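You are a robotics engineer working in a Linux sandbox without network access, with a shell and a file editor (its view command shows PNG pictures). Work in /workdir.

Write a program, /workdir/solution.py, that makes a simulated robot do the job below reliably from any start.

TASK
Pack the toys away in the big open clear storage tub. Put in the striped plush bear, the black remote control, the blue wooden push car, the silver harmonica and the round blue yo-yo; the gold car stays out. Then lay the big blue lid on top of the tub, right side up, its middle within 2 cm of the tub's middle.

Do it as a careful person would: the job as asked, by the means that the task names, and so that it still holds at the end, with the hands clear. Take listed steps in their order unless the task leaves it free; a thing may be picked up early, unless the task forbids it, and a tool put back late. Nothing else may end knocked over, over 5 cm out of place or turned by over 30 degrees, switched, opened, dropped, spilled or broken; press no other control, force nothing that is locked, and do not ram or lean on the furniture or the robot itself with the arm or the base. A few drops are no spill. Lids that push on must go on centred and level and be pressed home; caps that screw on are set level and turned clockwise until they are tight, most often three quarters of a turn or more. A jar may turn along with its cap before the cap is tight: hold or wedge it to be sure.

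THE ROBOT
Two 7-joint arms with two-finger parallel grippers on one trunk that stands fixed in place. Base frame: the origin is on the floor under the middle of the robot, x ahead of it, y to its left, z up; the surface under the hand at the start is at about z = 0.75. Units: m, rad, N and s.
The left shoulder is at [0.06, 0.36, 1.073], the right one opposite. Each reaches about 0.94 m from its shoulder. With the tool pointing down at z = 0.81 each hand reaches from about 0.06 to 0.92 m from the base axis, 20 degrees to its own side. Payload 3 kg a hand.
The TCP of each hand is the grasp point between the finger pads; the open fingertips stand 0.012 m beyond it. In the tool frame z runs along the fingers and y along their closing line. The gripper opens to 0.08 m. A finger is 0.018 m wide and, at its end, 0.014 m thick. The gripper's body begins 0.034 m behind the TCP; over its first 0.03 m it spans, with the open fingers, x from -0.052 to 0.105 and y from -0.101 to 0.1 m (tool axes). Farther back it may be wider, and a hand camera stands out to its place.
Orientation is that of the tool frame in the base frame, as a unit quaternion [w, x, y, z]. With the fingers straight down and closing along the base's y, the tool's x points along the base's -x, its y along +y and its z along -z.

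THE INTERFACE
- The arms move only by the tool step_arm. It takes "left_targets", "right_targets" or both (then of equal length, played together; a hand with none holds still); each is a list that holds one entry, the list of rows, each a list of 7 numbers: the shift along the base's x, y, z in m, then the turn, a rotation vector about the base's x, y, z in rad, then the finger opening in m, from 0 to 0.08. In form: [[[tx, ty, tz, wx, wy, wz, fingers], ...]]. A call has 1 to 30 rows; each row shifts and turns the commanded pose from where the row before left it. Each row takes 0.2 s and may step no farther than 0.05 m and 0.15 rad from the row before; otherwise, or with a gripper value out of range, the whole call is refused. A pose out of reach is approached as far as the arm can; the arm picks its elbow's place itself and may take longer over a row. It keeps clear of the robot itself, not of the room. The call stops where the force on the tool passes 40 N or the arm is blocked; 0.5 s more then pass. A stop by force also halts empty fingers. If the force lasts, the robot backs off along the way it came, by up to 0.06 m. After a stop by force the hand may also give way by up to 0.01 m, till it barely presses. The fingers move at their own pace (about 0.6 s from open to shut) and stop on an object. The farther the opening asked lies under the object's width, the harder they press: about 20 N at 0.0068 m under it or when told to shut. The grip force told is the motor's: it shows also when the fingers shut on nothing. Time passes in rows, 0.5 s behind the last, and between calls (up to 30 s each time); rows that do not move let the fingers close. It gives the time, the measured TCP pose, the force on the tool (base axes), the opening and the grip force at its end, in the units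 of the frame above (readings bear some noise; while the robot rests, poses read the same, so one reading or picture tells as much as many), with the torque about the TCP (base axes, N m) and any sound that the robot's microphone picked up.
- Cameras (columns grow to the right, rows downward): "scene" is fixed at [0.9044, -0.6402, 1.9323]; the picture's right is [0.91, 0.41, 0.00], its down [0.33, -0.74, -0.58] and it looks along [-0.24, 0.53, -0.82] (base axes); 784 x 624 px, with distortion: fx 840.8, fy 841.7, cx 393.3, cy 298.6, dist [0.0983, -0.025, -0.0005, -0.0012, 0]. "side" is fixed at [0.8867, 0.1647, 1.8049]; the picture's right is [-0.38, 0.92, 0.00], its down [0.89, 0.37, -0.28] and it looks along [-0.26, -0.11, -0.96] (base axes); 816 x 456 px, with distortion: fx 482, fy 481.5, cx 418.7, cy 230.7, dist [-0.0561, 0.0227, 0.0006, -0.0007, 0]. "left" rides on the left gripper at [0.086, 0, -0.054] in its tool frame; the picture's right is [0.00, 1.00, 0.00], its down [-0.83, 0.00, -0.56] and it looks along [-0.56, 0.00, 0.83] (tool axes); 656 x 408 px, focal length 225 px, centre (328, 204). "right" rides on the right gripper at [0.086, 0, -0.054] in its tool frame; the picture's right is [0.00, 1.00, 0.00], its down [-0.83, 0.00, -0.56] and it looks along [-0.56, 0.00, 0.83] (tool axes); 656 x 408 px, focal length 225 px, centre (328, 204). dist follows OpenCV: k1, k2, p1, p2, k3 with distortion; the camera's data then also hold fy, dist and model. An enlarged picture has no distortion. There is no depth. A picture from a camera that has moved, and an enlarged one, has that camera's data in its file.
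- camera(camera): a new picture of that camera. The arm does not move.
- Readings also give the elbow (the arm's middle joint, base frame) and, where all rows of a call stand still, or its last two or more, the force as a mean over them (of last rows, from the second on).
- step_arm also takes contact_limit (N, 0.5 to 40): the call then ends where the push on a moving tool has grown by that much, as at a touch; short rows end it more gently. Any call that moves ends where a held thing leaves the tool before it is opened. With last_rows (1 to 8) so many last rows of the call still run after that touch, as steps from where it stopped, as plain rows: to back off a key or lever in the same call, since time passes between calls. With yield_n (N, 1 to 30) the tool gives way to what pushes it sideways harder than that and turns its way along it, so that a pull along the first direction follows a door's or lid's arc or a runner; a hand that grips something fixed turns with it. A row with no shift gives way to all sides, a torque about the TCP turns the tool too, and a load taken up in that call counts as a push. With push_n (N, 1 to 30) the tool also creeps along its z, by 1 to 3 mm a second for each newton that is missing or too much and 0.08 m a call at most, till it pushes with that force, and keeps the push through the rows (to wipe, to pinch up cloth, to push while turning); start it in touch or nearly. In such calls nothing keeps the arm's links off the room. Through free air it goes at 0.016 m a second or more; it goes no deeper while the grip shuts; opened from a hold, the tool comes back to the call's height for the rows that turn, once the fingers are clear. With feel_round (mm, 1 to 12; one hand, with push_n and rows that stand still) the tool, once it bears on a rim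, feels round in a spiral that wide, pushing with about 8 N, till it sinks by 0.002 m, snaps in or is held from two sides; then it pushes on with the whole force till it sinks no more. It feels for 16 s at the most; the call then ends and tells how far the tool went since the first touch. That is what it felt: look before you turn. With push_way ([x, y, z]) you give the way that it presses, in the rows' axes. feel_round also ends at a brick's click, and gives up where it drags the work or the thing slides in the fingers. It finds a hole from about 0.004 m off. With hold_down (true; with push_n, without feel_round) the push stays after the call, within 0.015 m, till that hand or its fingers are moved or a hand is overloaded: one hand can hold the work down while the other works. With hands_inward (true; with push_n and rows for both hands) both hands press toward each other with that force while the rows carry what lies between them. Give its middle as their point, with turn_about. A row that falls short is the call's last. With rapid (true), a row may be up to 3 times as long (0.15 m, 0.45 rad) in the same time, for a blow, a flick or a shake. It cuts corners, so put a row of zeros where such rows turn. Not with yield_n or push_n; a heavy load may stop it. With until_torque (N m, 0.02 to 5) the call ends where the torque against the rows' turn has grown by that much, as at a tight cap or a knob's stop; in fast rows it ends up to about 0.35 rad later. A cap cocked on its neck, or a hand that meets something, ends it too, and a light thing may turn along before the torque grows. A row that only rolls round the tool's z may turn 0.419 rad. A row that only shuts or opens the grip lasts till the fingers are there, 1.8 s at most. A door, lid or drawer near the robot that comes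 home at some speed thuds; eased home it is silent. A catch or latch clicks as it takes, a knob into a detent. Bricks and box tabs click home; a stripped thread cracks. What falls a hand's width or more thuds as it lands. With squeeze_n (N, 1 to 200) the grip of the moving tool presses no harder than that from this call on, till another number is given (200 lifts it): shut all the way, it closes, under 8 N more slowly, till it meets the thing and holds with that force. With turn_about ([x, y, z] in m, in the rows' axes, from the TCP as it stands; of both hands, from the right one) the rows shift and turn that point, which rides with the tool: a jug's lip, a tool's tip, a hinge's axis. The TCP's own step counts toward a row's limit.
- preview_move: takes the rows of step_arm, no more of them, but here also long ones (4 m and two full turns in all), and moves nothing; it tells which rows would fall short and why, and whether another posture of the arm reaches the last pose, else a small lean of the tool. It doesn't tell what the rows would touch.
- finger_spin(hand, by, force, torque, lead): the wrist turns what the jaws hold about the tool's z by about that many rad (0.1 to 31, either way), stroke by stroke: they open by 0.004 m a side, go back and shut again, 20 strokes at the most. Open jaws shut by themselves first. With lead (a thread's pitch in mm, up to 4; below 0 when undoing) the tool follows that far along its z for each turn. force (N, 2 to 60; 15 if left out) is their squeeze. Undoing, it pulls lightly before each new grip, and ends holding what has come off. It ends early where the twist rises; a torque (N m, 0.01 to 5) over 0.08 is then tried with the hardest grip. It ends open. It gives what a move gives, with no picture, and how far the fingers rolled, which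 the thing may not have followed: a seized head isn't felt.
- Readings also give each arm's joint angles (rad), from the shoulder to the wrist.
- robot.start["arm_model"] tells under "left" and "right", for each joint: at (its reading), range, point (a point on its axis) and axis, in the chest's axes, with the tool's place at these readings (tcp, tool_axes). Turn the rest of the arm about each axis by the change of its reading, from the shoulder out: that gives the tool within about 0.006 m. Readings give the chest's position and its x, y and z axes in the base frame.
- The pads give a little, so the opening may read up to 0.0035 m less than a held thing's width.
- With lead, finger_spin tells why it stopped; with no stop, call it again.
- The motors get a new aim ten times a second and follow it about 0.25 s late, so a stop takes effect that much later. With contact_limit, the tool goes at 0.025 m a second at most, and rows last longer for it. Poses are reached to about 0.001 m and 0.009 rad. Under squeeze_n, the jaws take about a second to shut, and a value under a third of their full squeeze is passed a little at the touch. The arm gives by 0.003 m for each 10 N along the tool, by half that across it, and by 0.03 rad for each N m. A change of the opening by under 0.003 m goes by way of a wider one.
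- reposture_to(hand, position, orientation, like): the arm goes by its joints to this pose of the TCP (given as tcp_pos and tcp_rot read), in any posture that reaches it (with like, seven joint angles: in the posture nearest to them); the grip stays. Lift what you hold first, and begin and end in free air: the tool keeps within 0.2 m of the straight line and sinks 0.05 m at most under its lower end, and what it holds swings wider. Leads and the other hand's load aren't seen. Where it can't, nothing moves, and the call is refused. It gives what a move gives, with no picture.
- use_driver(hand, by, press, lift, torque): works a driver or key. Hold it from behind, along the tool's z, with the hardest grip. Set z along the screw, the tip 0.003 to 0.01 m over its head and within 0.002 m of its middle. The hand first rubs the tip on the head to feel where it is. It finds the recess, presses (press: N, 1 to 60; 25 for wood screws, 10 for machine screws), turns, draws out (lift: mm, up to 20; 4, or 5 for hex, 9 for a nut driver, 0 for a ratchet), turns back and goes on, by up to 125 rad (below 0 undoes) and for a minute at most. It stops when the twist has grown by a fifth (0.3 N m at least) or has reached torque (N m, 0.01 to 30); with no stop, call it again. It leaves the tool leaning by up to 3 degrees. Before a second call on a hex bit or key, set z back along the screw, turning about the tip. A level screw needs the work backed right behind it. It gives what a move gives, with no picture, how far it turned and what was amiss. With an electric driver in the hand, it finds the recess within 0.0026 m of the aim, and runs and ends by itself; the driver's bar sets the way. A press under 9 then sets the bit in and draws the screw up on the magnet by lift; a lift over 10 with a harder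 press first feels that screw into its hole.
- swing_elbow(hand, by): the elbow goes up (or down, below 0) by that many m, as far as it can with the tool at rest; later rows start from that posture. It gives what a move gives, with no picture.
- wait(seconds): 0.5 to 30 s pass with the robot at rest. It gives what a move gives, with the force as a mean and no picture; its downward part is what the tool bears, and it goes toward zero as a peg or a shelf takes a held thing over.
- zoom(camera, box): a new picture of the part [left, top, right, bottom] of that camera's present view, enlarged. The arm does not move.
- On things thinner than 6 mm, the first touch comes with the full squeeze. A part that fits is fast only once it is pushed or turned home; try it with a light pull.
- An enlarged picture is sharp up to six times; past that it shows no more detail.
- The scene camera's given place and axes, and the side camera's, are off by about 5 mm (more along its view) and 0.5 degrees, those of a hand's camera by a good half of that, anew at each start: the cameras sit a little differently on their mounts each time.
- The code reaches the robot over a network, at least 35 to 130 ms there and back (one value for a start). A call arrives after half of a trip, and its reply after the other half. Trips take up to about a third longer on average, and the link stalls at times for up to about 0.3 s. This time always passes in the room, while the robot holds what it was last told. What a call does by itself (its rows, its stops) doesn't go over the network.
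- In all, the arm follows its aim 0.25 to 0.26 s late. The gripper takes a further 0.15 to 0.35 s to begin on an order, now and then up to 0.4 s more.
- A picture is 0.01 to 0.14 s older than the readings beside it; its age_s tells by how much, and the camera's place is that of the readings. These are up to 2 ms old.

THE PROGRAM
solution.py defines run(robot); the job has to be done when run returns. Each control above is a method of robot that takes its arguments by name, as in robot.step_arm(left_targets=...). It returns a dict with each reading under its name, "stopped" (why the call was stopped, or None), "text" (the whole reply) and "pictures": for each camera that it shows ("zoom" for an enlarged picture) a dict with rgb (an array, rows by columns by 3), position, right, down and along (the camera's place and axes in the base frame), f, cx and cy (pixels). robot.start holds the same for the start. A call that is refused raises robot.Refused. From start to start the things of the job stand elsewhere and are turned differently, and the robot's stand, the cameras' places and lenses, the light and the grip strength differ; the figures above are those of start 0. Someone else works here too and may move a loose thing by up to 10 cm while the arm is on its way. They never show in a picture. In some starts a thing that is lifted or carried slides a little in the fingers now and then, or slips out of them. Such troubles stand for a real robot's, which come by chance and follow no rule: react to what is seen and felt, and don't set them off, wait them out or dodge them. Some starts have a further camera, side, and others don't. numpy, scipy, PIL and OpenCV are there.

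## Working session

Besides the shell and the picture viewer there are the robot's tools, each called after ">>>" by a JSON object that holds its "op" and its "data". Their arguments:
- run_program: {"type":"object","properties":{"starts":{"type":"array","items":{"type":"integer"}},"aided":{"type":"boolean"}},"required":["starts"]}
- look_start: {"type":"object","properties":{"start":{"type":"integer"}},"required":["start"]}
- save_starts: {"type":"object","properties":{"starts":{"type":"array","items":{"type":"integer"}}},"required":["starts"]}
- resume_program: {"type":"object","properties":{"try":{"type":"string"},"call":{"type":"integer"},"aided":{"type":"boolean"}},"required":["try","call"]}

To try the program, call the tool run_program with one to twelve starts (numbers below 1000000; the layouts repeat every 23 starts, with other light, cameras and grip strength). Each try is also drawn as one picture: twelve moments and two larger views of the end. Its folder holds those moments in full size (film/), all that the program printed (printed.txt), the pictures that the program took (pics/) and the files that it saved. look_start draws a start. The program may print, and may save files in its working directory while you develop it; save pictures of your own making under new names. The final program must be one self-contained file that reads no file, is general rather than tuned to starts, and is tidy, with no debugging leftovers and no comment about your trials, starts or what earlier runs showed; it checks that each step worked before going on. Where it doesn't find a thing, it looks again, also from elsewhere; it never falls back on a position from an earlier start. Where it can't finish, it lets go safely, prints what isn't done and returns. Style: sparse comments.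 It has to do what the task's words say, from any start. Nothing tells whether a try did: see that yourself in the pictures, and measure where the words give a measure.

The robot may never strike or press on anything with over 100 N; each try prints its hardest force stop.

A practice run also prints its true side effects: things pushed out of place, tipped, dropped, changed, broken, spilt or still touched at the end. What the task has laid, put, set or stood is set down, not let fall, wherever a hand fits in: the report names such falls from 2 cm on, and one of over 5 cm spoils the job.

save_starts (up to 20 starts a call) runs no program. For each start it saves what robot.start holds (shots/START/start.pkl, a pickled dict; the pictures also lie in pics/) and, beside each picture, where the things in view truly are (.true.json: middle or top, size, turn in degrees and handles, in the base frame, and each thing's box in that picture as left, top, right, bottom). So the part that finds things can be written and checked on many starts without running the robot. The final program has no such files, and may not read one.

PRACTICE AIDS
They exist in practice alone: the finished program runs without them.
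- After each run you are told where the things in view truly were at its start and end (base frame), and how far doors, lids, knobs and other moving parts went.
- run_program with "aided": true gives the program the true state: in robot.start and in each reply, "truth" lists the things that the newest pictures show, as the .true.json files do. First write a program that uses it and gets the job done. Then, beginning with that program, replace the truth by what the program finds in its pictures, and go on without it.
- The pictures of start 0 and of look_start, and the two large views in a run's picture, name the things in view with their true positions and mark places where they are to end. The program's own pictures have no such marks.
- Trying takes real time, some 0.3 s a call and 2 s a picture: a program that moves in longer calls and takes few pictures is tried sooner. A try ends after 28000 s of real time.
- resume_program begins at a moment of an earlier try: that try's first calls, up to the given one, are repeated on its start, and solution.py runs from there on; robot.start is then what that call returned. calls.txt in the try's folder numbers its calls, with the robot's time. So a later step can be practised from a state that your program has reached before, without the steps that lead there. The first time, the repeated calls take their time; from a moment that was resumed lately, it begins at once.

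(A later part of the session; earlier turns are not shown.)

```bash
cd /workdir && cat src/d_see.py
```

```text
# ---------------------------------------------------------------- cameras

LENS = np.array([0.086, 0.0, -0.054])
LENS_TILT = 34.2 * DEG

# Name, weight, mean and spread of log(R/G), log(B/G) and log brightness against the lit table.
SHADES = (("wood", 6, (0.32, -1.15, -0.3), (0.045, 0.2, 0.45)),
          ("wood", 2, (0.28, -0.75, -0.3), (0.04, 0.15, 0.4)),
          ("sheen", 0.5, (0.22, -0.46, -0.1), (0.035, 0.08, 0.35)),
          ("grey", 1.5, (-0.07, 0.03, 0.3), (0.05, 0.055, 0.35)),
          ("azure", 1, (-0.98, 0.44, -0.25), (0.24, 0.055, 0.4)),
          ("blue", 1, (-0.4, 0.49, -0.5), (0.12, 0.09, 0.45)),
          ("tan", 1, (0.11, -0.25, 0.1), (0.04, 0.06, 0.42)),
          ("black", 1, (-0.08, 0.08, -1.4), (0.1, 0.11, 0.42)),
          ("dull", 0.5, (0.15, -0.18, -1.0), (0.09, 0.12, 0.45)),
          ("brown", 1, (0.32, -0.26, -0.55), (0.06, 0.07, 0.42)),
          ("orange", 0.3, (0.88, -0.35, -0.6), (0.16, 0.15, 0.6)),
          ("olive", 1, (0.0, -0.47, 0.1), (0.04, 0.1, 0.55)))

# How well each shade speaks for the colour of a part.
PAINTS = {"wood": {"wood": 1, "sheen": 1},
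          "azure": {"azure": 1, "blue": 0.8},
          "blue": {"blue": 1, "azure": 0.2, "black": 0.3},
          "tan": {"tan": 1, "dull": 0.7, "sheen": 0.4, "brown": 0.4},
          "black": {"black": 1, "dull": 0.5, "grey": 0.42, "orange": 0.3},
          "black flank": {"black": 1, "dull": 0.85, "brown": 0.8, "orange": 0.5, "sheen": 0.45, "wood": 0.3},
          "orange": {"orange": 1, "brown": 0.4, "dull": 0.3, "black": 0.3, "wood": 0.3},
          "steel": {"grey": 1, "dull": 0.85, "tan": 0.6, "brown": 0.65, "black": 0.55, "sheen": 0.2},
          "steel flank": {"grey": 0.9, "dull": 0.9, "tan": 0.6, "brown": 0.85, "black": 0.7, "sheen": 0.45, "wood": 0.3},
          "fur": {"brown": 1, "tan": 0.9, "dull": 0.7, "grey": 0.2, "sheen": 0.2},
          "white": {"grey": 1, "tan": 0.5, "olive": 0.3, "dull": 0.3},
          "wool": {"olive": 1, "orange": 0.7, "dull": 0.5, "tan": 0.3}}


def looking_from(x, y, height, heading, slant):
    """The tool pose that puts its camera at this place, slanted from the vertical toward the heading."""
    attitude = turn(z=heading) @ turn(y=LENS_TILT - slant) @ DOWN
    return shift(x, y, TABLE + height) @ attitude @ shift(*-LENS)


def blur(image, sigma):
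    return cv2.GaussianBlur(image.astype(np.float32), (0, 0), sigma)


def fill_hull(canvas, pixels, value):
    hull = cv2.convexHull(np.rint(np.clip(pixels, -4000, 4000) * 16).astype(np.int32))
    cv2.fillConvexPoly(canvas, hull, value, cv2.LINE_8, 4)


class View:
    """A picture from a hand's camera; mount is how that camera sits off its given place."""

    def __init__(self, side, picture, opening, mount):
        self.side, self.rgb, self.opening, self.f = side, picture["rgb"], opening, picture["f"]
        self.centre = np.array([picture["cx"], picture["cy"]]) - 0.5
        self.given = shift(*picture["position"])
        self.given[:3, :3] = np.column_stack([picture[axis] for axis in ("right", "down", "along")])
        self.remount(mount)

    def remount(self, mount):
        self.pose = self.given @ mount
        self.inverse, self.grounds = np.linalg.inv(self.pose), {}
        tool = self.given @ np.linalg.inv(shift(*LENS) @ turn(y=-LENS_TILT) @ turn(z=np.pi / 2))
        self.clear = np.ones(self.rgb.shape[:2], np.float32)
        self.clear[368:] = 0
        for s in (-1, 1):
            slices = [box_skin((0, s * (self.opening + inner + outer) / 2, z), (0.011, (outer - inner) / 2 + 0.001, 0), 1)
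                      for z, inner, outer in FINGER + ((-0.04, 0.008, 0.028),)]
            for pair in zip(slices, slices[1:]):
                fill_hull(self.clear, self.project(apply(tool, np.vstack(pair))), 0)

    def depth(self, points):
        return np.maximum(points @ self.inverse[2, :3] + self.inverse[2, 3], 0.005)

    def project(self, points, inverse=None):
        local = apply(self.inverse if inverse is None else inverse, points)
        return self.f * local[..., :2] / np.maximum(local[..., 2:], 0.005) + self.centre

    def ground(self, height):
        """Where each pixel's ray comes down to this height over the table."""
        if height not in self.grounds:
            columns, rows = np.meshgrid(*((np.arange(n) - c) / self.f for n, c in zip(self.clear.shape[::-1], self.centre)))
            rays = np.dstack([columns, rows, np.ones_like(rows)]) @ self.pose[:3, :3].T
            reach = (self.pose[2, 3] - TABLE - height) / np.maximum(-rays[..., 2:], 0.05)
            self.grounds[height] = (self.pose[:2, 3] + reach * rays[..., :2]).astype(np.float32)
        return self.grounds[height]

    @cached_property
    def paleness(self):
        return np.log(blur(self.rgb.min(2), 0.6) + 25)

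    @cached_property
    def paints(self):
        """For each colour, how likely each pixel is to show it."""
        red, green, blue = cv2.split(np.log(blur(self.rgb, 0.8) + 4))
        table = (blue - green < -0.7) & (np.abs(red - green - 0.37) < 0.25)
        warmth, light = 0.0, 4.3
        if table.mean() > 0.03:
            warmth, light = float(np.median((red - green)[table])) - 0.32, float(np.percentile(green[table], 85))
        features = red - green - warmth, blue - green + 0.7 * warmth, green - (light + 4.3) / 2
        odds = {"other": 1.0}
        for name, weight, means, spreads in SHADES:
            off = sum(np.square((feature - mean) / spread) for feature, mean, spread in zip(features, means, spreads))
            odds[name] = odds.get(name, 0) + weight / float(np.prod(spreads)) / np.square(np.square(np.square(1 + off / 13)))
        total = sum(odds.values())
        return {colour: sum(share * odds[name] for name, share in shades.items()) / total
                for colour, shades in PAINTS.items()}


def sample(image, pixels):
    return cv2.remap(image, np.clip(pixels, -9, 9999).astype(np.float32), None, cv2.INTER_LINEAR)


@dataclass
class Surround:
    """What may hide a thing or be taken for it."""
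    things: tuple = ()
    clutter: Relief = None

    def mask(self, view, target=None):
        """The pixels free of the fingers, the tub, the clutter and the things nearer than the target point."""
        clear = view.clear.copy()
        eye = view.pose[:3, 3]
        for thing in self.things:
            points = apply(thing.pose, thing.shape.hull)
            points = points[view.depth(points) > 0.01]
            nearer = target is None or np.linalg.norm(thing.middle - eye) < np.linalg.norm(target - eye)
            if len(points) > 2 and (nearer or thing.shape is TUB):
                fill_hull(clear, view.project(points), 0)
        for height in (0.001, 0.025) if self.clutter else ():
            clear[self.clutter.at(view.ground(height)) > height] = 0
        return clear


# ---------------------------------------------------------------- finding the tub

STEP = 0.004
PLAN = np.stack(np.meshgrid(np.arange(0.14, 1.1, STEP), np.arange(-0.8, 0.8, STEP), indexing="ij"), -1)
TUB_RINGS = np.array([squircle(half, z, 72) for half, z in ((0.1202, 0.1075), (0.0951, 0.0013), (0.0636, 0.0023))])


def from_above(view, height):
    """For each cell of the plan, at this height, its pixel in the view."""
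    return view.project(np.dstack([PLAN, np.full(PLAN.shape[:2], TABLE + height)]))


def steepness(view):
    eye = view.pose[:3, 3]
    return 1 / (1 + np.square(PLAN - eye[:2]).sum(2) / (eye[2] - TABLE) ** 2).astype(np.float32)


def stamp(outlines, yaw, reach, filled):
    """Outlines drawn at the plan's scale, as a filter kernel."""
    half = int(reach / STEP) + 1
    kernel = np.zeros((2 * half + 1,) * 2, np.uint8)
    for outline in outlines:
        cells = apply(turn(z=yaw), outline)[:, 1::-1] / STEP + half
        if filled:
            fill_hull(kernel, cells, 255)
        else:
            cv2.polylines(kernel, [np.rint(cells * 16).astype(np.int32)], True, 255, 1, cv2.LINE_AA, 4)
    return kernel.astype(np.float32) / 255


def spread(image, kernel):
    return cv2.filter2D(image, -1, kernel, borderType=cv2.BORDER_CONSTANT)


def peaks(votes, yaws, count, apart):
    """The poses on the table with the most votes, not too near each other."""
    best, which = votes.max(0), votes.argmax(0)
    for _ in range(count):
        i, j = np.unravel_index(best.argmax(), best.shape)
        if best[i, j] > 0:
            yield on_table(*PLAN[i, j], yaws[which[i, j]])
        cv2.circle(best, (int(j), int(i)), int(apart / STEP), 0, -1)


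def guess_tub(views):
    """Places where pale lines match the tub's rim and the rings on its floor."""
    yaws = np.arange(0, 90, 9) * DEG
    votes = 0
    for ring in TUB_RINGS:
        total = seen = 0
        for view in views:
            pixels = from_above(view, ring[0, 2])
            lines = np.minimum(cv2.morphologyEx(sample(view.paleness, pixels), cv2.MORPH_TOPHAT, disc(2)) / 0.15, 1)
            clear = cv2.erode(sample(view.clear, pixels), disc(4))
            total += (lines - blur(lines, 3)) * clear
            seen += clear
        layer = blur(total / (seen + 0.5), 0.6)
        votes += np.array([spread(layer, stamp([ring], yaw, 0.15, False)) for yaw in yaws])
    return peaks(votes, yaws, 3, 0.02)


def ring_marks(view, clear, tub, reach):
    """Points of the tub's rings, where a pale line was found near each, and the lines' normals.

    Last comes, for each visible point, whether a line was found and whether it is on the rim.
    """
    pixels = view.project(apply(tub, TUB_RINGS))
    normals = (np.roll(pixels, 1, 1) - np.roll(pixels, -1, 1)).reshape(-1, 2)[:, ::-1] * (1, -1)
    normals /= np.linalg.norm(normals, axis=1, keepdims=True) + 1e-9
    points, pixels = TUB_RINGS.reshape(-1, 3), pixels.reshape(-1, 2)
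    across = np.arange(-0.02, 0.0201, 0.0005)
    stride = normals * (view.f / view.depth(apply(tub, points)))[:, None]
    lines = pixels[:, None] + across[:, None] * stride[:, None]
    ridge = -gaussian_filter1d(sample(view.paleness, lines).astype(float), 4, order=2, truncate=6) * 16
    best = np.where(np.abs(across) <= reach, ridge * (1 - 0.5 * (across / reach) ** 2), -1).argmax(1)
    before, peak, after = (ridge[np.arange(len(best)), best + k] for k in (-1, 0, 1))
    visible = sample(clear, lines)[:, np.abs(across) < reach + 0.005].min(1) > 0.99
    found = visible & (peak > 0.02) & (np.abs(across[best]) < reach - 0.0006) & (2 * peak > before + after)
    offset = across[best] + 0.0005 * np.clip((after - before) / (2 * (2 * peak - before - after) + 1e-9), -2, 2)
    return points[found], (pixels + offset[:, None] * stride)[found], normals[found], np.c_[found, points[:, 2] > 0.1][visible]


def fit_tub(views, tub, hiders=(), calibrate=False):
    """Refine the tub's pose, and with calibrate the cameras' mounts; also gives the share of lines found."""
    masks = [Surround(hiders).mask(view) for view in views]
    slack = np.array([0.01, 0.01, 0.1] + ([0.003] * 3 + [0.3 * DEG] * 3) * len(SIDES) * calibrate)
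    state = np.zeros(len(slack))

    def poses(state):
        change = state * slack
        mounts = {side: shift(*off[:3]) @ turn(*off[3:]) for side, off in zip(SIDES, change[3:].reshape(-1, 6))}
        return shift(*change[:2]) @ tub @ turn(z=change[2]), mounts

    def errors(state):
        pose, mounts = poses(state)
        misses = [0.3 * state] * 4
        for view, (points, pixels, normals, _) in zip(views, marks):
            inverse = np.linalg.inv(view.given @ mounts[view.side]) if calibrate else None
            misses.append(((view.project(apply(pose, points), inverse) - pixels) * normals).sum(1))
        return np.concatenate(misses)

    for reach in (0.01, 0.007, 0.004, 0.003):
        marks = [ring_marks(view, mask, poses(state)[0], reach) for view, mask in zip(views, masks)]
        state = least_squares(errors, state, loss="cauchy", f_scale=200 * reach).x
        for view in views if calibrate else ():
            view.remount(poses(state)[1][view.side])
    found, rim = np.vstack([mark[3] for mark in marks]).T
    return *poses(state), max(found[rim].sum() / (rim.sum() + 4), found.sum() / (len(found) + 8))


# ---------------------------------------------------------------- finding toys and lid

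def back_to_front(shape, eye):
    main = shape.parts[0]

    def nearness(part):
        if part is main or part.colour in GLOSSY.values():
            return (0 if part is main else -2), 0
        gaps = np.r_[part.low - main.high, main.low - part.high]
        facing = np.r_[eye - main.high, main.low - eye][gaps.argmax()]
        return np.sign(facing), -np.linalg.norm((part.low + part.high) / 2 - eye)

    return sorted(shape.parts, key=nearness)


class Patch:
    """The part of a view round a thing, on which its shape is drawn and compared."""

    def __init__(self, view, thing, surround):
        self.view = view
        pixels = view.project(apply(thing.pose, thing.shape.hull))
        size = np.array(view.clear.shape[::-1])
        low, high = np.clip(pixels.min(0), 0, size), np.clip(pixels.max(0), 0, size)
        margin = min(70, 4 + 0.03 * view.f / view.depth(thing.middle))
        self.corner, end = (np.clip(edge, 0, size).astype(int) for edge in (low - margin, high + margin))
        self.box = np.s_[self.corner[1]:end[1], self.corner[0]:end[0]]
        detail = 400 if thing.shape is LID_SHAPE else 140
        self.size = np.ceil((end - self.corner) * min(1, detail / np.sqrt(np.prod(end - self.corner)))).astype(int)
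        self.scale = self.size / (end - self.corner)
        mask = surround.mask(view, thing.middle)
        rim = np.vstack([apply(shift(*step) @ thing.pose, thing.shape.hull) for step in product((-0.006, 0.006), repeat=2)])
        self.whole = sample(mask, view.project(rim)[None]).mean()
        self.clear = self.cut(mask)
        self.colours = sorted({part.colour for part in thing.shape.parts})
        self.maps = [self.cut(view.paints[colour]) for colour in self.colours]
        self.evidence = [(2 * share - 1) * self.clear for share in self.maps]
        self.area = self.clear[self.draw(thing.shape.parts, thing.pose) > 0].sum() * (view.depth(thing.middle) > 0.03)

    def cut(self, image):
        return cv2.resize(image[self.box], self.size.tolist(), interpolation=cv2.INTER_AREA)

    def draw(self, parts, pose):
        canvas = np.zeros(self.clear.shape, np.uint8)
        inverse = self.view.inverse @ pose
        for part in parts:
            pixels = (self.view.project(part.hull, inverse) - self.corner + 0.5) * self.scale - 0.5
            pixels -= 0.45 * np.sign(pixels - pixels.mean(0))
            fill_hull(canvas, pixels, 1 + self.colours.index(part.colour))
        return canvas

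    def order(self, thing):
        return back_to_front(thing.shape, apply(np.linalg.inv(thing.pose), self.view.pose[:3, 3]))

    def support(self, parts, pose):
        canvas = self.draw(parts, pose)
        return sum(float(evidence[canvas == k].sum()) for k, evidence in enumerate(self.evidence, 1))

    def tally(self, thing):
        """Matching and visible pixels within the thing's outline, then the same for a band round it."""
        canvas = self.draw(self.order(thing), thing.pose)
        width = max(2, 0.1 * np.sqrt(np.count_nonzero(canvas)))
        band = (cv2.dilate(canvas, disc(width + 1)) > 0) & (cv2.dilate(canvas, disc(1)) == 0)
        inside = sum((share * self.clear)[canvas == k].sum() for k, share in enumerate(self.maps, 1))
        shown = np.bincount(canvas.ravel(), minlength=len(self.maps) + 1)[1:] + 1
        outside = np.average(self.maps, 0, shown) * self.clear
        return np.array([inside, self.clear[canvas > 0].sum(), outside[band].sum(), self.clear[band].sum()])


def climb(score, free, steps):
    state = np.zeros(len(free))
    best = score(state)
    for step in steps:
        for _ in range(8):
            start = state
            for move in np.eye(len(free))[free] * step:
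                for trial in (state + move, state - move):
                    if (value := score(trial)) > best:
                        state, best = trial, value
                        break
            if state is start:
                break
            if (value := score(2 * state - start)) > best:
                state, best = 2 * state - start, value
    return state, best


STEPS = (0.006, 0.003, 0.0015, 0.0007)
FLAT = (0.1, 0.1, 0, 0, 0, 0.1)
LOOSE = (0.03, 0.03, 0.02, 0.012, 0.012, 0.03)


class Matcher:
    """Fits shapes to the views round one place."""

    def __init__(self, views, thing, surround=Surround()):
        patches = sorted((Patch(view, thing, surround) for view in views), key=lambda patch: -patch.area * patch.whole)
        self.patches = [patch for patch in patches[:3] if patch.area > 60]
        self.area = sum(patch.area for patch in self.patches) + 100
        self.whole = max((patch.whole for patch in self.patches if patch.area > self.area / 6), default=0)

    def fit(self, thing, slack, frame=None, steps=STEPS):
        """Slack is how freely it shifts along and turns about the frame's axes; turns count 0.05 m to the radian."""
        frame = shift(*thing.middle) @ turn(z=yaw_of(thing.pose)) if frame is None else frame
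        local, slack = np.linalg.inv(frame) @ thing.pose, np.array(slack)
        lever = 0.15 if thing.shape is LID_SHAPE else 0.05
        orders = [patch.order(thing) for patch in self.patches]

        def pose_at(state):
            return frame @ shift(*state[:3]) @ turn(*state[3:] / lever) @ local

        def score(state):
            pose = pose_at(state)
            support = sum(patch.support(parts, pose) for patch, parts in zip(self.patches, orders))
            return support / self.area - 0.02 * np.sum(np.square(state / (slack + 1e-9)))

        state, best = climb(score, slack > 0, steps)
        return Sighting(thing.shape, pose_at(state), best)

    def fit_any(self, item, thing):
        """The best fit over all ways in which the thing may lie level there."""
        level = shift(*thing.middle[:2], thing.bottom) @ turn(z=yaw_of(thing.pose))
        fits = []
        for shape in item.shapes:
            for angle in range(0, shape.period or 1, 60 if thing.shape.round else 180):
                fit = self.fit(Sighting(shape, level @ turn(z=angle * DEG)), FLAT, steps=STEPS[:3])
                fits.append((fit.score + 0.03 * (shape is item.shapes[0]), fit))
        return self.fit(max(fits, key=lambda fit: fit[0])[1], FLAT, steps=STEPS[2:])

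    def scored(self, thing):
        """The score is near 1 where the thing's colours fill its outline and end there."""
        inside, area, outside, band = sum((patch.tally(thing) for patch in self.patches), np.array([0, 30, 0, 30]))
        return replace(thing, score=inside / area - outside / band)


def guess_thing(views, shape, surround, allowed, rest):
    """Places where the colours, seen from above, match the shape's outline."""
    height = rest + 0.6 * shape.height
    colours = {part.colour for part in shape.parts} - {"orange", *GLOSSY.values()}
    layers, seen = dict.fromkeys(colours, 0), 0.05
    for view in views:
        pixels = from_above(view, height)
        weight = sample(surround.mask(view, view.pose[:3, 3]), pixels) * steepness(view)
        seen = seen + weight
        for colour in colours:
            layers[colour] = layers[colour] + sample(view.paints[colour], pixels) * weight
    reach = np.linalg.norm(shape.hull[:, :2], axis=1).max() + 0.02
    yaws = np.arange(0, shape.period or 1, 15) * DEG
    votes = []
    for yaw in yaws:
        whole = stamp([shape.hull], yaw, reach, True)
        ring = cv2.dilate(whole, disc(4)) - cv2.dilate(whole, disc(2))
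        kernels = {colour: stamp([part.hull for part in shape.parts if part.colour == colour], yaw, reach, True)
                   for colour in colours}
        votes.append(sum(spread(layers[colour] / seen, kernel / kernel.sum() - ring / ring.sum()) * np.sqrt(kernel.sum())
                         for colour, kernel in kernels.items()))
    return [Sighting(shape, shift(z=rest) @ pose) for pose in peaks(np.array(votes) * allowed, yaws, 4, 0.03)]


def find_thing(views, item, surround, allowed, rests):
    """The best match for a thing that lies about level at one of these heights."""
    found = []
    for shape, rest in product(item.shapes, rests):
        for guess in guess_thing(views, shape, surround, allowed, rest):
            matcher = Matcher(views, guess, surround)
            fit = matcher.scored(matcher.fit(guess, FLAT, steps=STEPS[:3]))
            found.append((fit.score * min(1, matcher.whole + 0.15) + 0.1 * (shape is item.shapes[0]), fit))
    if not found:
        return None
    best = max(found, key=lambda fit: fit[0])[1]
    matcher = Matcher(views, best, surround)
    best = matcher.fit_any(item, best)
    loose = best
    for _ in range(3):
        loose = matcher.fit(loose, LOOSE)
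    if loose.score > best.score + 0.06 and loose.middle[2] > TABLE + rests[0] + loose.shape.middle[2] + 0.005:
        best = loose
    return replace(best, score=matcher.scored(best).score * min(1, matcher.whole + 0.25))


def fit_held_lid(view, tool, held):
    """The lid hangs from the fingers, so it can only pivot about them and slip a little."""
    lid = Sighting(LID_SHAPE, tool @ held)
    for _ in range(2):
        matcher = Matcher([view], lid)
        lid = matcher.fit(lid, (0.01, 0.005, 0.003, 0.1, 0.03, 0.02), tool @ shift(z=0.008))
    return matcher.scored(lid)


def novelty(view, earlier, move):
    """Where a view differs from an earlier one from about the same place, with the scene moved so since."""
    ground = np.dstack([view.ground(0.03), np.full(view.clear.shape, TABLE + 0.03)])
    now, then = (np.log(blur(each.rgb, 1) + 15) for each in (view, earlier))
    then = sample(then, earlier.project(apply(np.linalg.inv(move), ground)))
    then += np.median(now - then)
    change = np.maximum(now - cv2.dilate(then, disc(1)), cv2.erode(then, disc(1)) - now).max(2)
    return cv2.morphologyEx(np.clip(change / 0.12, 0, 1), cv2.MORPH_CLOSE, disc(3))


def map_clutter(views, things):
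    """All else that covers the table, taken to be the higher the broader it is, and the wall behind."""
    seen = bare = np.zeros(PLAN.shape[:2], bool)
    votes = np.zeros((2, *seen.shape))
    for view in views:
        mask = Surround(things).mask(view)
        for vote, height in zip(votes, (0.025, 0)):
            pixels = from_above(view, height)
            clear, wood = cv2.erode(sample(mask, pixels), disc(2)) > 0.99, sample(view.paints["wood"], pixels)
            vote += clear * (0.6 - wood) * steepness(view) ** 2
        seen, bare = seen | clear, bare | clear & (wood > 0.88)
    # Glossy flanks mirror the wood, so the steeper views can outvote a slanting one.
    bare &= votes.min(0) <= 0
    _, labels, sizes, _ = cv2.connectedComponentsWithStats((seen & ~bare).astype(np.uint8), connectivity=4)
    covered = (labels > 0) & (sizes[labels, cv2.CC_STAT_AREA] > 40)
    covered = cv2.dilate(cv2.morphologyEx(covered.astype(np.uint8), cv2.MORPH_CLOSE, disc(3)), disc(1))
    z = covered * np.minimum(0.07, 0.02 + 1.5 * STEP * cv2.distanceTransform(covered, cv2.DIST_L2, 3))
    table = PLAN[cv2.morphologyEx(bare.astype(np.uint8), cv2.MORPH_OPEN, disc(3)) > 0]
    z[PLAN[..., 0] > table[np.abs(table[:, 1]) < 0.5, 0].max(initial=0.9)] = 0.4
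    to_plan = np.c_[np.eye(2) * CELL, (CORNER - PLAN[0, 0])[::-1]] / STEP
    flags = cv2.INTER_NEAREST | cv2.WARP_INVERSE_MAP
    return Relief(cv2.warpAffine(z.astype(np.float32), to_plan, GRID.shape[1::-1], flags=flags, borderMode=cv2.BORDER_REPLICATE))
```

```bash
cd /workdir && cat src/e_arm.py src/f_world.py
```

```text
# ---------------------------------------------------------------- moving

TRAVEL = TABLE + 0.22
UPPER_ARM, FOREARM = 0.3266, 0.3928


def plain_posture(side, tool):
    """Joint angles, roughly, with the elbow upright between shoulder and wrist."""
    x, y, z = reach = wrist_of(side, tool) - SHOULDER[side]
    span = min(np.linalg.norm(reach), WRIST_REACH)
    raised = np.arccos((span ** 2 + UPPER_ARM ** 2 - FOREARM ** 2) / (2 * span * UPPER_ARM))
    bent = np.arccos((span ** 2 - UPPER_ARM ** 2 - FOREARM ** 2) / (2 * FOREARM * UPPER_ARM))
    shoulder, elbow = np.arctan2(np.hypot(x, y), z) - raised - 14.6 * DEG, bent + 26.7 * DEG
    wrist = np.pi - shoulder - elbow - np.arcsin(tool[:2, 2] @ unit(reach[:2]))
    s = SIDES[side]
    return np.array([-s * np.arctan2(y, x), shoulder, 0, elbow, 0, wrist, s * lean_and_yaw(side, tool)[2] - np.pi / 4])


class Arms:
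    """Straight, guarded moves of the two hands, and their latest readings."""

    def __init__(self, robot):
        self.robot, self.reading = robot, robot.start
        self.aim = {side: self.pose(side) for side in SIDES}
        self.opening = dict.fromkeys(SIDES, OPEN)

    def pose(self, side):
        pose = shift(*self.reading[f"{side}_tcp_pos"])
        pose[:3, :3] = Rotation.from_quat(np.roll(self.reading[f"{side}_tcp_rot"], -1)).as_matrix()
        return pose

    def width(self, side):
        return self.reading[f"{side}_width"]

    def holds(self, side):
        self.reading = self.robot.wait(seconds=0.5)
        return self.opening[side] == 0 and self.width(side) > 0.005

    def rows(self, side, waypoints, stride):
        rows, here = [], self.aim[side]
        for goal in waypoints:
            start, end = (np.r_[pose[:3, 3], np.hstack(lean_and_yaw(side, pose)[:2])] for pose in (here, goal))
            change = end - start
            swing = np.linalg.norm(change[3:6]) + abs(change[6])
            count = int(np.ceil(max(np.linalg.norm(change[:3]) / stride, swing / min(0.14, 5 * stride), 1)))
            pace = np.ones(count) if count < 3 else np.r_[0.3, 0.7, np.ones(count), 0.6, 0.3, 0.15]
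            for part in np.cumsum(pace) / pace.sum():
                state = start + part * change
                there = shift(*state[:3]) @ turn(*state[3:6]) @ turn(z=state[6]) @ DOWN
                step = np.r_[there[:3, 3] - here[:3, 3], rotvec(there @ np.linalg.inv(here)), self.opening[side]]
                rows.append(step.tolist())
                here = there
        return rows

    def follow(self, routes, stride, **options):
        """Move each hand along its waypoints until a stop; gives how far it ended from the last."""
        rows = {side: self.rows(side, route, stride) for side, route in routes.items()}
        count = max(map(len, rows.values()))
        for side in rows:
            rows[side] += [[0.0] * 6 + [float(self.opening[side])]] * (count - len(rows[side]))
        for first in range(0, count, 30):
            targets = {f"{side}_targets": [rows[side][first:first + 30]] for side in rows}
            self.reading = self.robot.step_arm(**targets, **options)
            if self.reading["stopped"]:
                break
        misses = []
        for side, route in routes.items():
            off = np.linalg.inv(self.pose(side)) @ route[-1]
            misses.append(max(np.linalg.norm(off[:3, 3]), 0.1 * np.linalg.norm(rotvec(off))))
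            self.aim[side] = self.pose(side) if self.reading["stopped"] or misses[-1] > 0.006 else route[-1]
        return max(misses)

    def go_both(self, routes, stride=0.04):
        if self.follow(routes, stride) > 0.012 or self.reading["stopped"]:
            raise Halt(self.reading["stopped"] or "the arm fell short")

    def go(self, side, *waypoints, stride=0.04):
        self.go_both({side: waypoints}, stride)

    def feel(self, side, goal, force=2.5):
        """Creep toward the goal until a touch; gives the way that is left."""
        self.aim[side] = self.pose(side)
        return self.follow({side: [goal]}, 0.004, contact_limit=force)

    def set_fingers(self, side, opening, squeeze=200):
        self.opening[side] = opening
        self.follow({side: [self.aim[side]]}, 0.04, squeeze_n=squeeze)

    def route(self, side, goal):
        """Up, across at a height that clears the tub, and down."""
        here = self.aim[side]
        if gap(here, goal) < 0.012 and np.abs(here - goal)[:3, :3].max() < 0.12:
            return [goal]
        return [at_height(pose, TRAVEL) for pose in (here, goal) if pose[2, 3] < TRAVEL - 0.005] + [goal]

    def unwind(self, side):
        """Bring a drifted elbow upright, since the arm cannot stretch out from such a posture."""
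        if abs(self.reading[f"{side}_joint angles"][2]) < 0.4:
            return
        self.follow({side: [at_height(self.aim[side], max(self.aim[side][2, 3], TRAVEL + 0.03))]}, 0.04)
        pose = self.pose(side)
        with suppress(self.robot.Refused):
            self.reading = self.robot.reposture_to(
                hand=side, position=pose[:3, 3].tolist(), like=plain_posture(side, pose).tolist(),
                orientation=np.roll(Rotation.from_matrix(pose[:3, :3]).as_quat(), 1).tolist())
            self.aim[side] = pose

    def travel(self, goals):
        """Take the empty hands to these poses, opening them on the way."""
        for side in goals:
            self.unwind(side)
            self.opening[side] = OPEN
        self.go_both({side: self.route(side, goal) for side, goal in goals.items()})

    def park(self, side):
        rest = shift(0.52, 0.6 * SIDES[side], TABLE + 0.33) @ DOWN
        if gap(self.aim[side], rest) > 0.02:
            self.travel({side: rest})

    def reach(self, side, goal):
        self.park(OTHER[side])
        self.travel({side: goal})


# ---------------------------------------------------------------- keeping track

# Camera places for the left hand, mirrored for the right: x, y, height, heading and slant.
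TOURS = (((0.40, 0.24, 0.36, 0, 12), (0.58, 0.36, 0.30, -75, 26), (0.62, 0.20, 0.32, -5, 32), (0.56, 0.44, 0.36, 0, 20)),
         ((0.66, 0.34, 0.32, 0, 24), (0.52, 0.17, 0.36, -15, 14), (0.34, 0.30, 0.34, -40, 14), (0.42, 0.50, 0.38, 15, 14)))
FOUND, SEEN = 0.52, 0.4


def vantage(side, point, aside):
    """A pose for looking down on a point, as steeply as the reach allows."""
    out = point[:2] - SHOULDER[side][:2]
    heading, height = np.arctan2(out[1], out[0]), np.clip(point[2] - TABLE + 0.26, 0.31, 0.37)
    for slant in np.arange(8, 60, 4) * DEG:
        place = apply(shift(*point) @ turn(z=heading), (-0.31 * np.tan(slant - 8 * DEG), aside, 0))
        tool = looking_from(*place[:2], height, heading, slant)
        if reachable(side, tool, 0.02):
            break
    return tool


def drift(a, b):
    """The farthest that any point of a thing lies apart between two sightings."""
    if a.shape is not b.shape:
        return np.inf
    return np.linalg.norm(apply(a.pose, a.shape.hull) - apply(b.pose, a.shape.hull), axis=1).max()


class World:
    """What is known of the things, and the looks that keep it up to date."""

    def __init__(self, robot, arms):
        self.robot, self.arms = robot, arms
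        self.mounts = {}
        self.tub = self.clutter = None
        self.things, self.lost = {}, {}
        self.vacated = []
        self.inspection = None

    def lose(self, item, point):
        self.things.pop(item, None)
        self.lost[item] = point

    def put(self, item, thing):
        self.lost.pop(item, None)
        self.things[item] = thing

    def in_tub(self, point, margin=0.0):
        return squircle_norm(self.tub, point[..., :2]) < TUB_WALL + margin

    def packed(self, but=None):
        return {item: thing for item, thing in self.things.items()
                if item in TOYS and item is not but and self.in_tub(thing.middle)}

    def obstacles(self, but):
        relief = self.clutter.with_tub(self.tub)
        for item, thing in self.things.items():
            if item is not but:
                relief = relief.with_thing(thing)
        return relief

    def surround(self, item):
        others = [thing for other, thing in self.things.items() if other is not item and other is not LID]
        if item is LID or item in self.packed():
            return Surround(others)
        return Surround(others + [Sighting(TUB, self.tub)], self.clutter)

    def shoot(self, side):
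        picture = self.robot.camera(camera=side)["pictures"][side]
        return View(side, picture, self.arms.width(side), self.mounts.get(side, np.eye(4)))

    def look_over(self, point, side=None):
        side = side or ("left" if point[1] > 0 else "right")
        views = []
        for aside in (-0.06, 0.06):
            self.arms.reach(side, vantage(side, point, aside))
            views.append(self.shoot(side))
        return views

    def survey(self):
        """Look over the whole table, and again from elsewhere, until all is found."""
        for number, tour in enumerate(TOURS * 2):
            views = []
            for x, y, height, heading, slant in tour:
                self.arms.travel({side: looking_from(x, s * y, height, s * heading * DEG, slant * DEG)
                                  for side, s in SIDES.items()})
                views += map(self.shoot, SIDES)
            if not self.find_tub(views):
                continue
            if not self.mounts:
                self.calibrate(views)
            if number > 1:
                self.clutter = None
            for item in (LID, BEAR, CAR, YOYO, REMOTE, HARMONICA):
                if item not in self.things:
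                    self.find(item, views)
            if len(self.things) > len(TOYS):
                self.clutter = self.clutter or map_clutter(views, [*self.things.values(), Sighting(TUB, self.tub)])
                return
        missing = ["tub"] if self.tub is None else [item.name for item in (*TOYS, LID) if item not in self.things]
        raise GiveUp("these are not to be seen: " + ", ".join(missing))

    def calibrate(self, views):
        """Find how the cameras sit on their mounts, from these views and steep ones of the empty tub."""
        steep = [view for side in SIDES for view in self.look_over(self.tub[:3, 3], side)]
        before = self.tub
        if self.find_tub(steep):
            self.tub, self.mounts, _ = fit_tub(steep + views * int(gap(before, self.tub) < 0.012), self.tub, calibrate=True)

    def move_tub(self, tub):
        if self.tub is not None:
            tub = on_table(*tub[:2, 3], yaw_of(self.tub) + wrap(yaw_of(tub) - yaw_of(self.tub), np.pi / 2))
            for thing in self.packed().values():
                thing.pose = tub @ np.linalg.inv(self.tub) @ thing.pose
        self.tub = tub

    def track_tub(self, views, hiders=()):
        """Tells whether the tub is still seen about where it was. A single view is trusted only for a clear move."""
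        tub, _, share = fit_tub(views, self.tub, [*hiders, *self.packed().values()])
        seen = share > 0.7 or share > 0.4 and gap(tub, self.tub) < 0.006
        if seen and (len(views) > 1 or gap(tub, self.tub) > 0.006):
            self.move_tub(tub)
        return seen

    def find_tub(self, views):
        if self.tub is not None and self.track_tub(views):
            return True
        fits = [fit_tub(views, guess) for guess in guess_tub(views)]
        tub, _, share = max(fits, key=lambda fit: fit[2], default=(None, None, 0))
        if share > 0.55:
            self.move_tub(tub)
        return share > 0.55

    def find(self, item, views):
        """Search these views for a thing outside the tub."""
        surround = self.surround(item)
        allowed = (PLAN[..., 0] > 0.2) & (np.abs(PLAN[..., 1]) < 0.7)
        if item is not LID:
            taken = self.clutter or Relief()
            for thing in surround.things:
                taken = taken if thing.shape is TUB else taken.with_thing(thing)
            allowed &= (taken.at(PLAN) == 0) & ~self.in_tub(PLAN, 0.008)
        for other, place in () if self.clutter else self.vacated:
            allowed &= (other is not item) | (np.linalg.norm(PLAN - place[:2], axis=2) > 0.03)
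        rests = (0.0, 0.05, LID_SEAT) if item is LID and item in self.lost else (0.0,)
        thing = find_thing(views, item, surround, allowed, rests)
        if thing and thing.score > FOUND:
            self.put(item, thing)
        return item in self.things

    def recheck(self, item, side):
        """The thing as this hand sees it now, near where it was."""
        thing = self.things[item]
        matcher = Matcher([self.shoot(side)], thing, self.surround(item))
        close = self.arms.aim[side][2, 3] < thing.top + 0.03
        return matcher.scored(matcher.fit(thing, FLAT) if close or thing.tilt > DEG else matcher.fit_any(item, thing))

    def inspect(self):
        """Measure the tub and what lies in it or on it."""
        lid = self.things.get(LID)
        if lid and self.in_tub(lid.middle):
            matcher = Matcher(self.look_over(lid.middle), lid)
            lid = matcher.scored(matcher.fit(lid, LOOSE))
            return self.put(LID, lid) if lid.score > FOUND else self.lose(LID, lid.middle)
        views = self.look_over(self.tub[:3, 3])
        if not self.find_tub(views):
            return self.survey()
        if self.inspection:
            for view, earlier in zip(views, self.inspection[0]):
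                # Steel has the colour of the tub's floor, so there it shows only as a change.
                new = novelty(view, earlier, self.tub @ np.linalg.inv(self.inspection[1]))
                view.paints.update({colour: view.paints[colour] * new for colour in ("steel", "steel flank")})
        for toy in TOYS[::-1]:
            if toy in self.packed() or toy in self.lost and self.in_tub(self.lost[toy], 0.1):
                self.find_inside(toy, views)
        if HARMONICA in self.things and HARMONICA not in self.packed():
            self.inspection = views, self.tub

    def find_inside(self, toy, views):
        surround = Surround(list(self.packed(toy).values()))
        fits = []
        if toy in self.things:
            matcher = Matcher(views, self.things[toy], surround)
            if matcher.whole < 0.6:
                return
            fits.append(matcher.scored(matcher.fit(self.things[toy], LOOSE)))
        if not fits or fits[0].score < FOUND:
            fits.append(find_thing(views, toy, surround, self.in_tub(PLAN), (TUB_FLOOR, 0.04)))
        best = max(filter(None, fits), key=lambda fit: fit.score, default=None)
        if best and best.score > SEEN:
            self.put(toy, best)

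    def refresh(self):
        """Look for what was lost round where it was last, then in the tub, then everywhere."""
        if self.tub is None:
            self.survey()
        for item, point in list(self.lost.items()):
            self.find(item, self.look_over(point))
        self.inspect()
        if self.lost:
            self.vacated += self.lost.items()
            self.survey()
```

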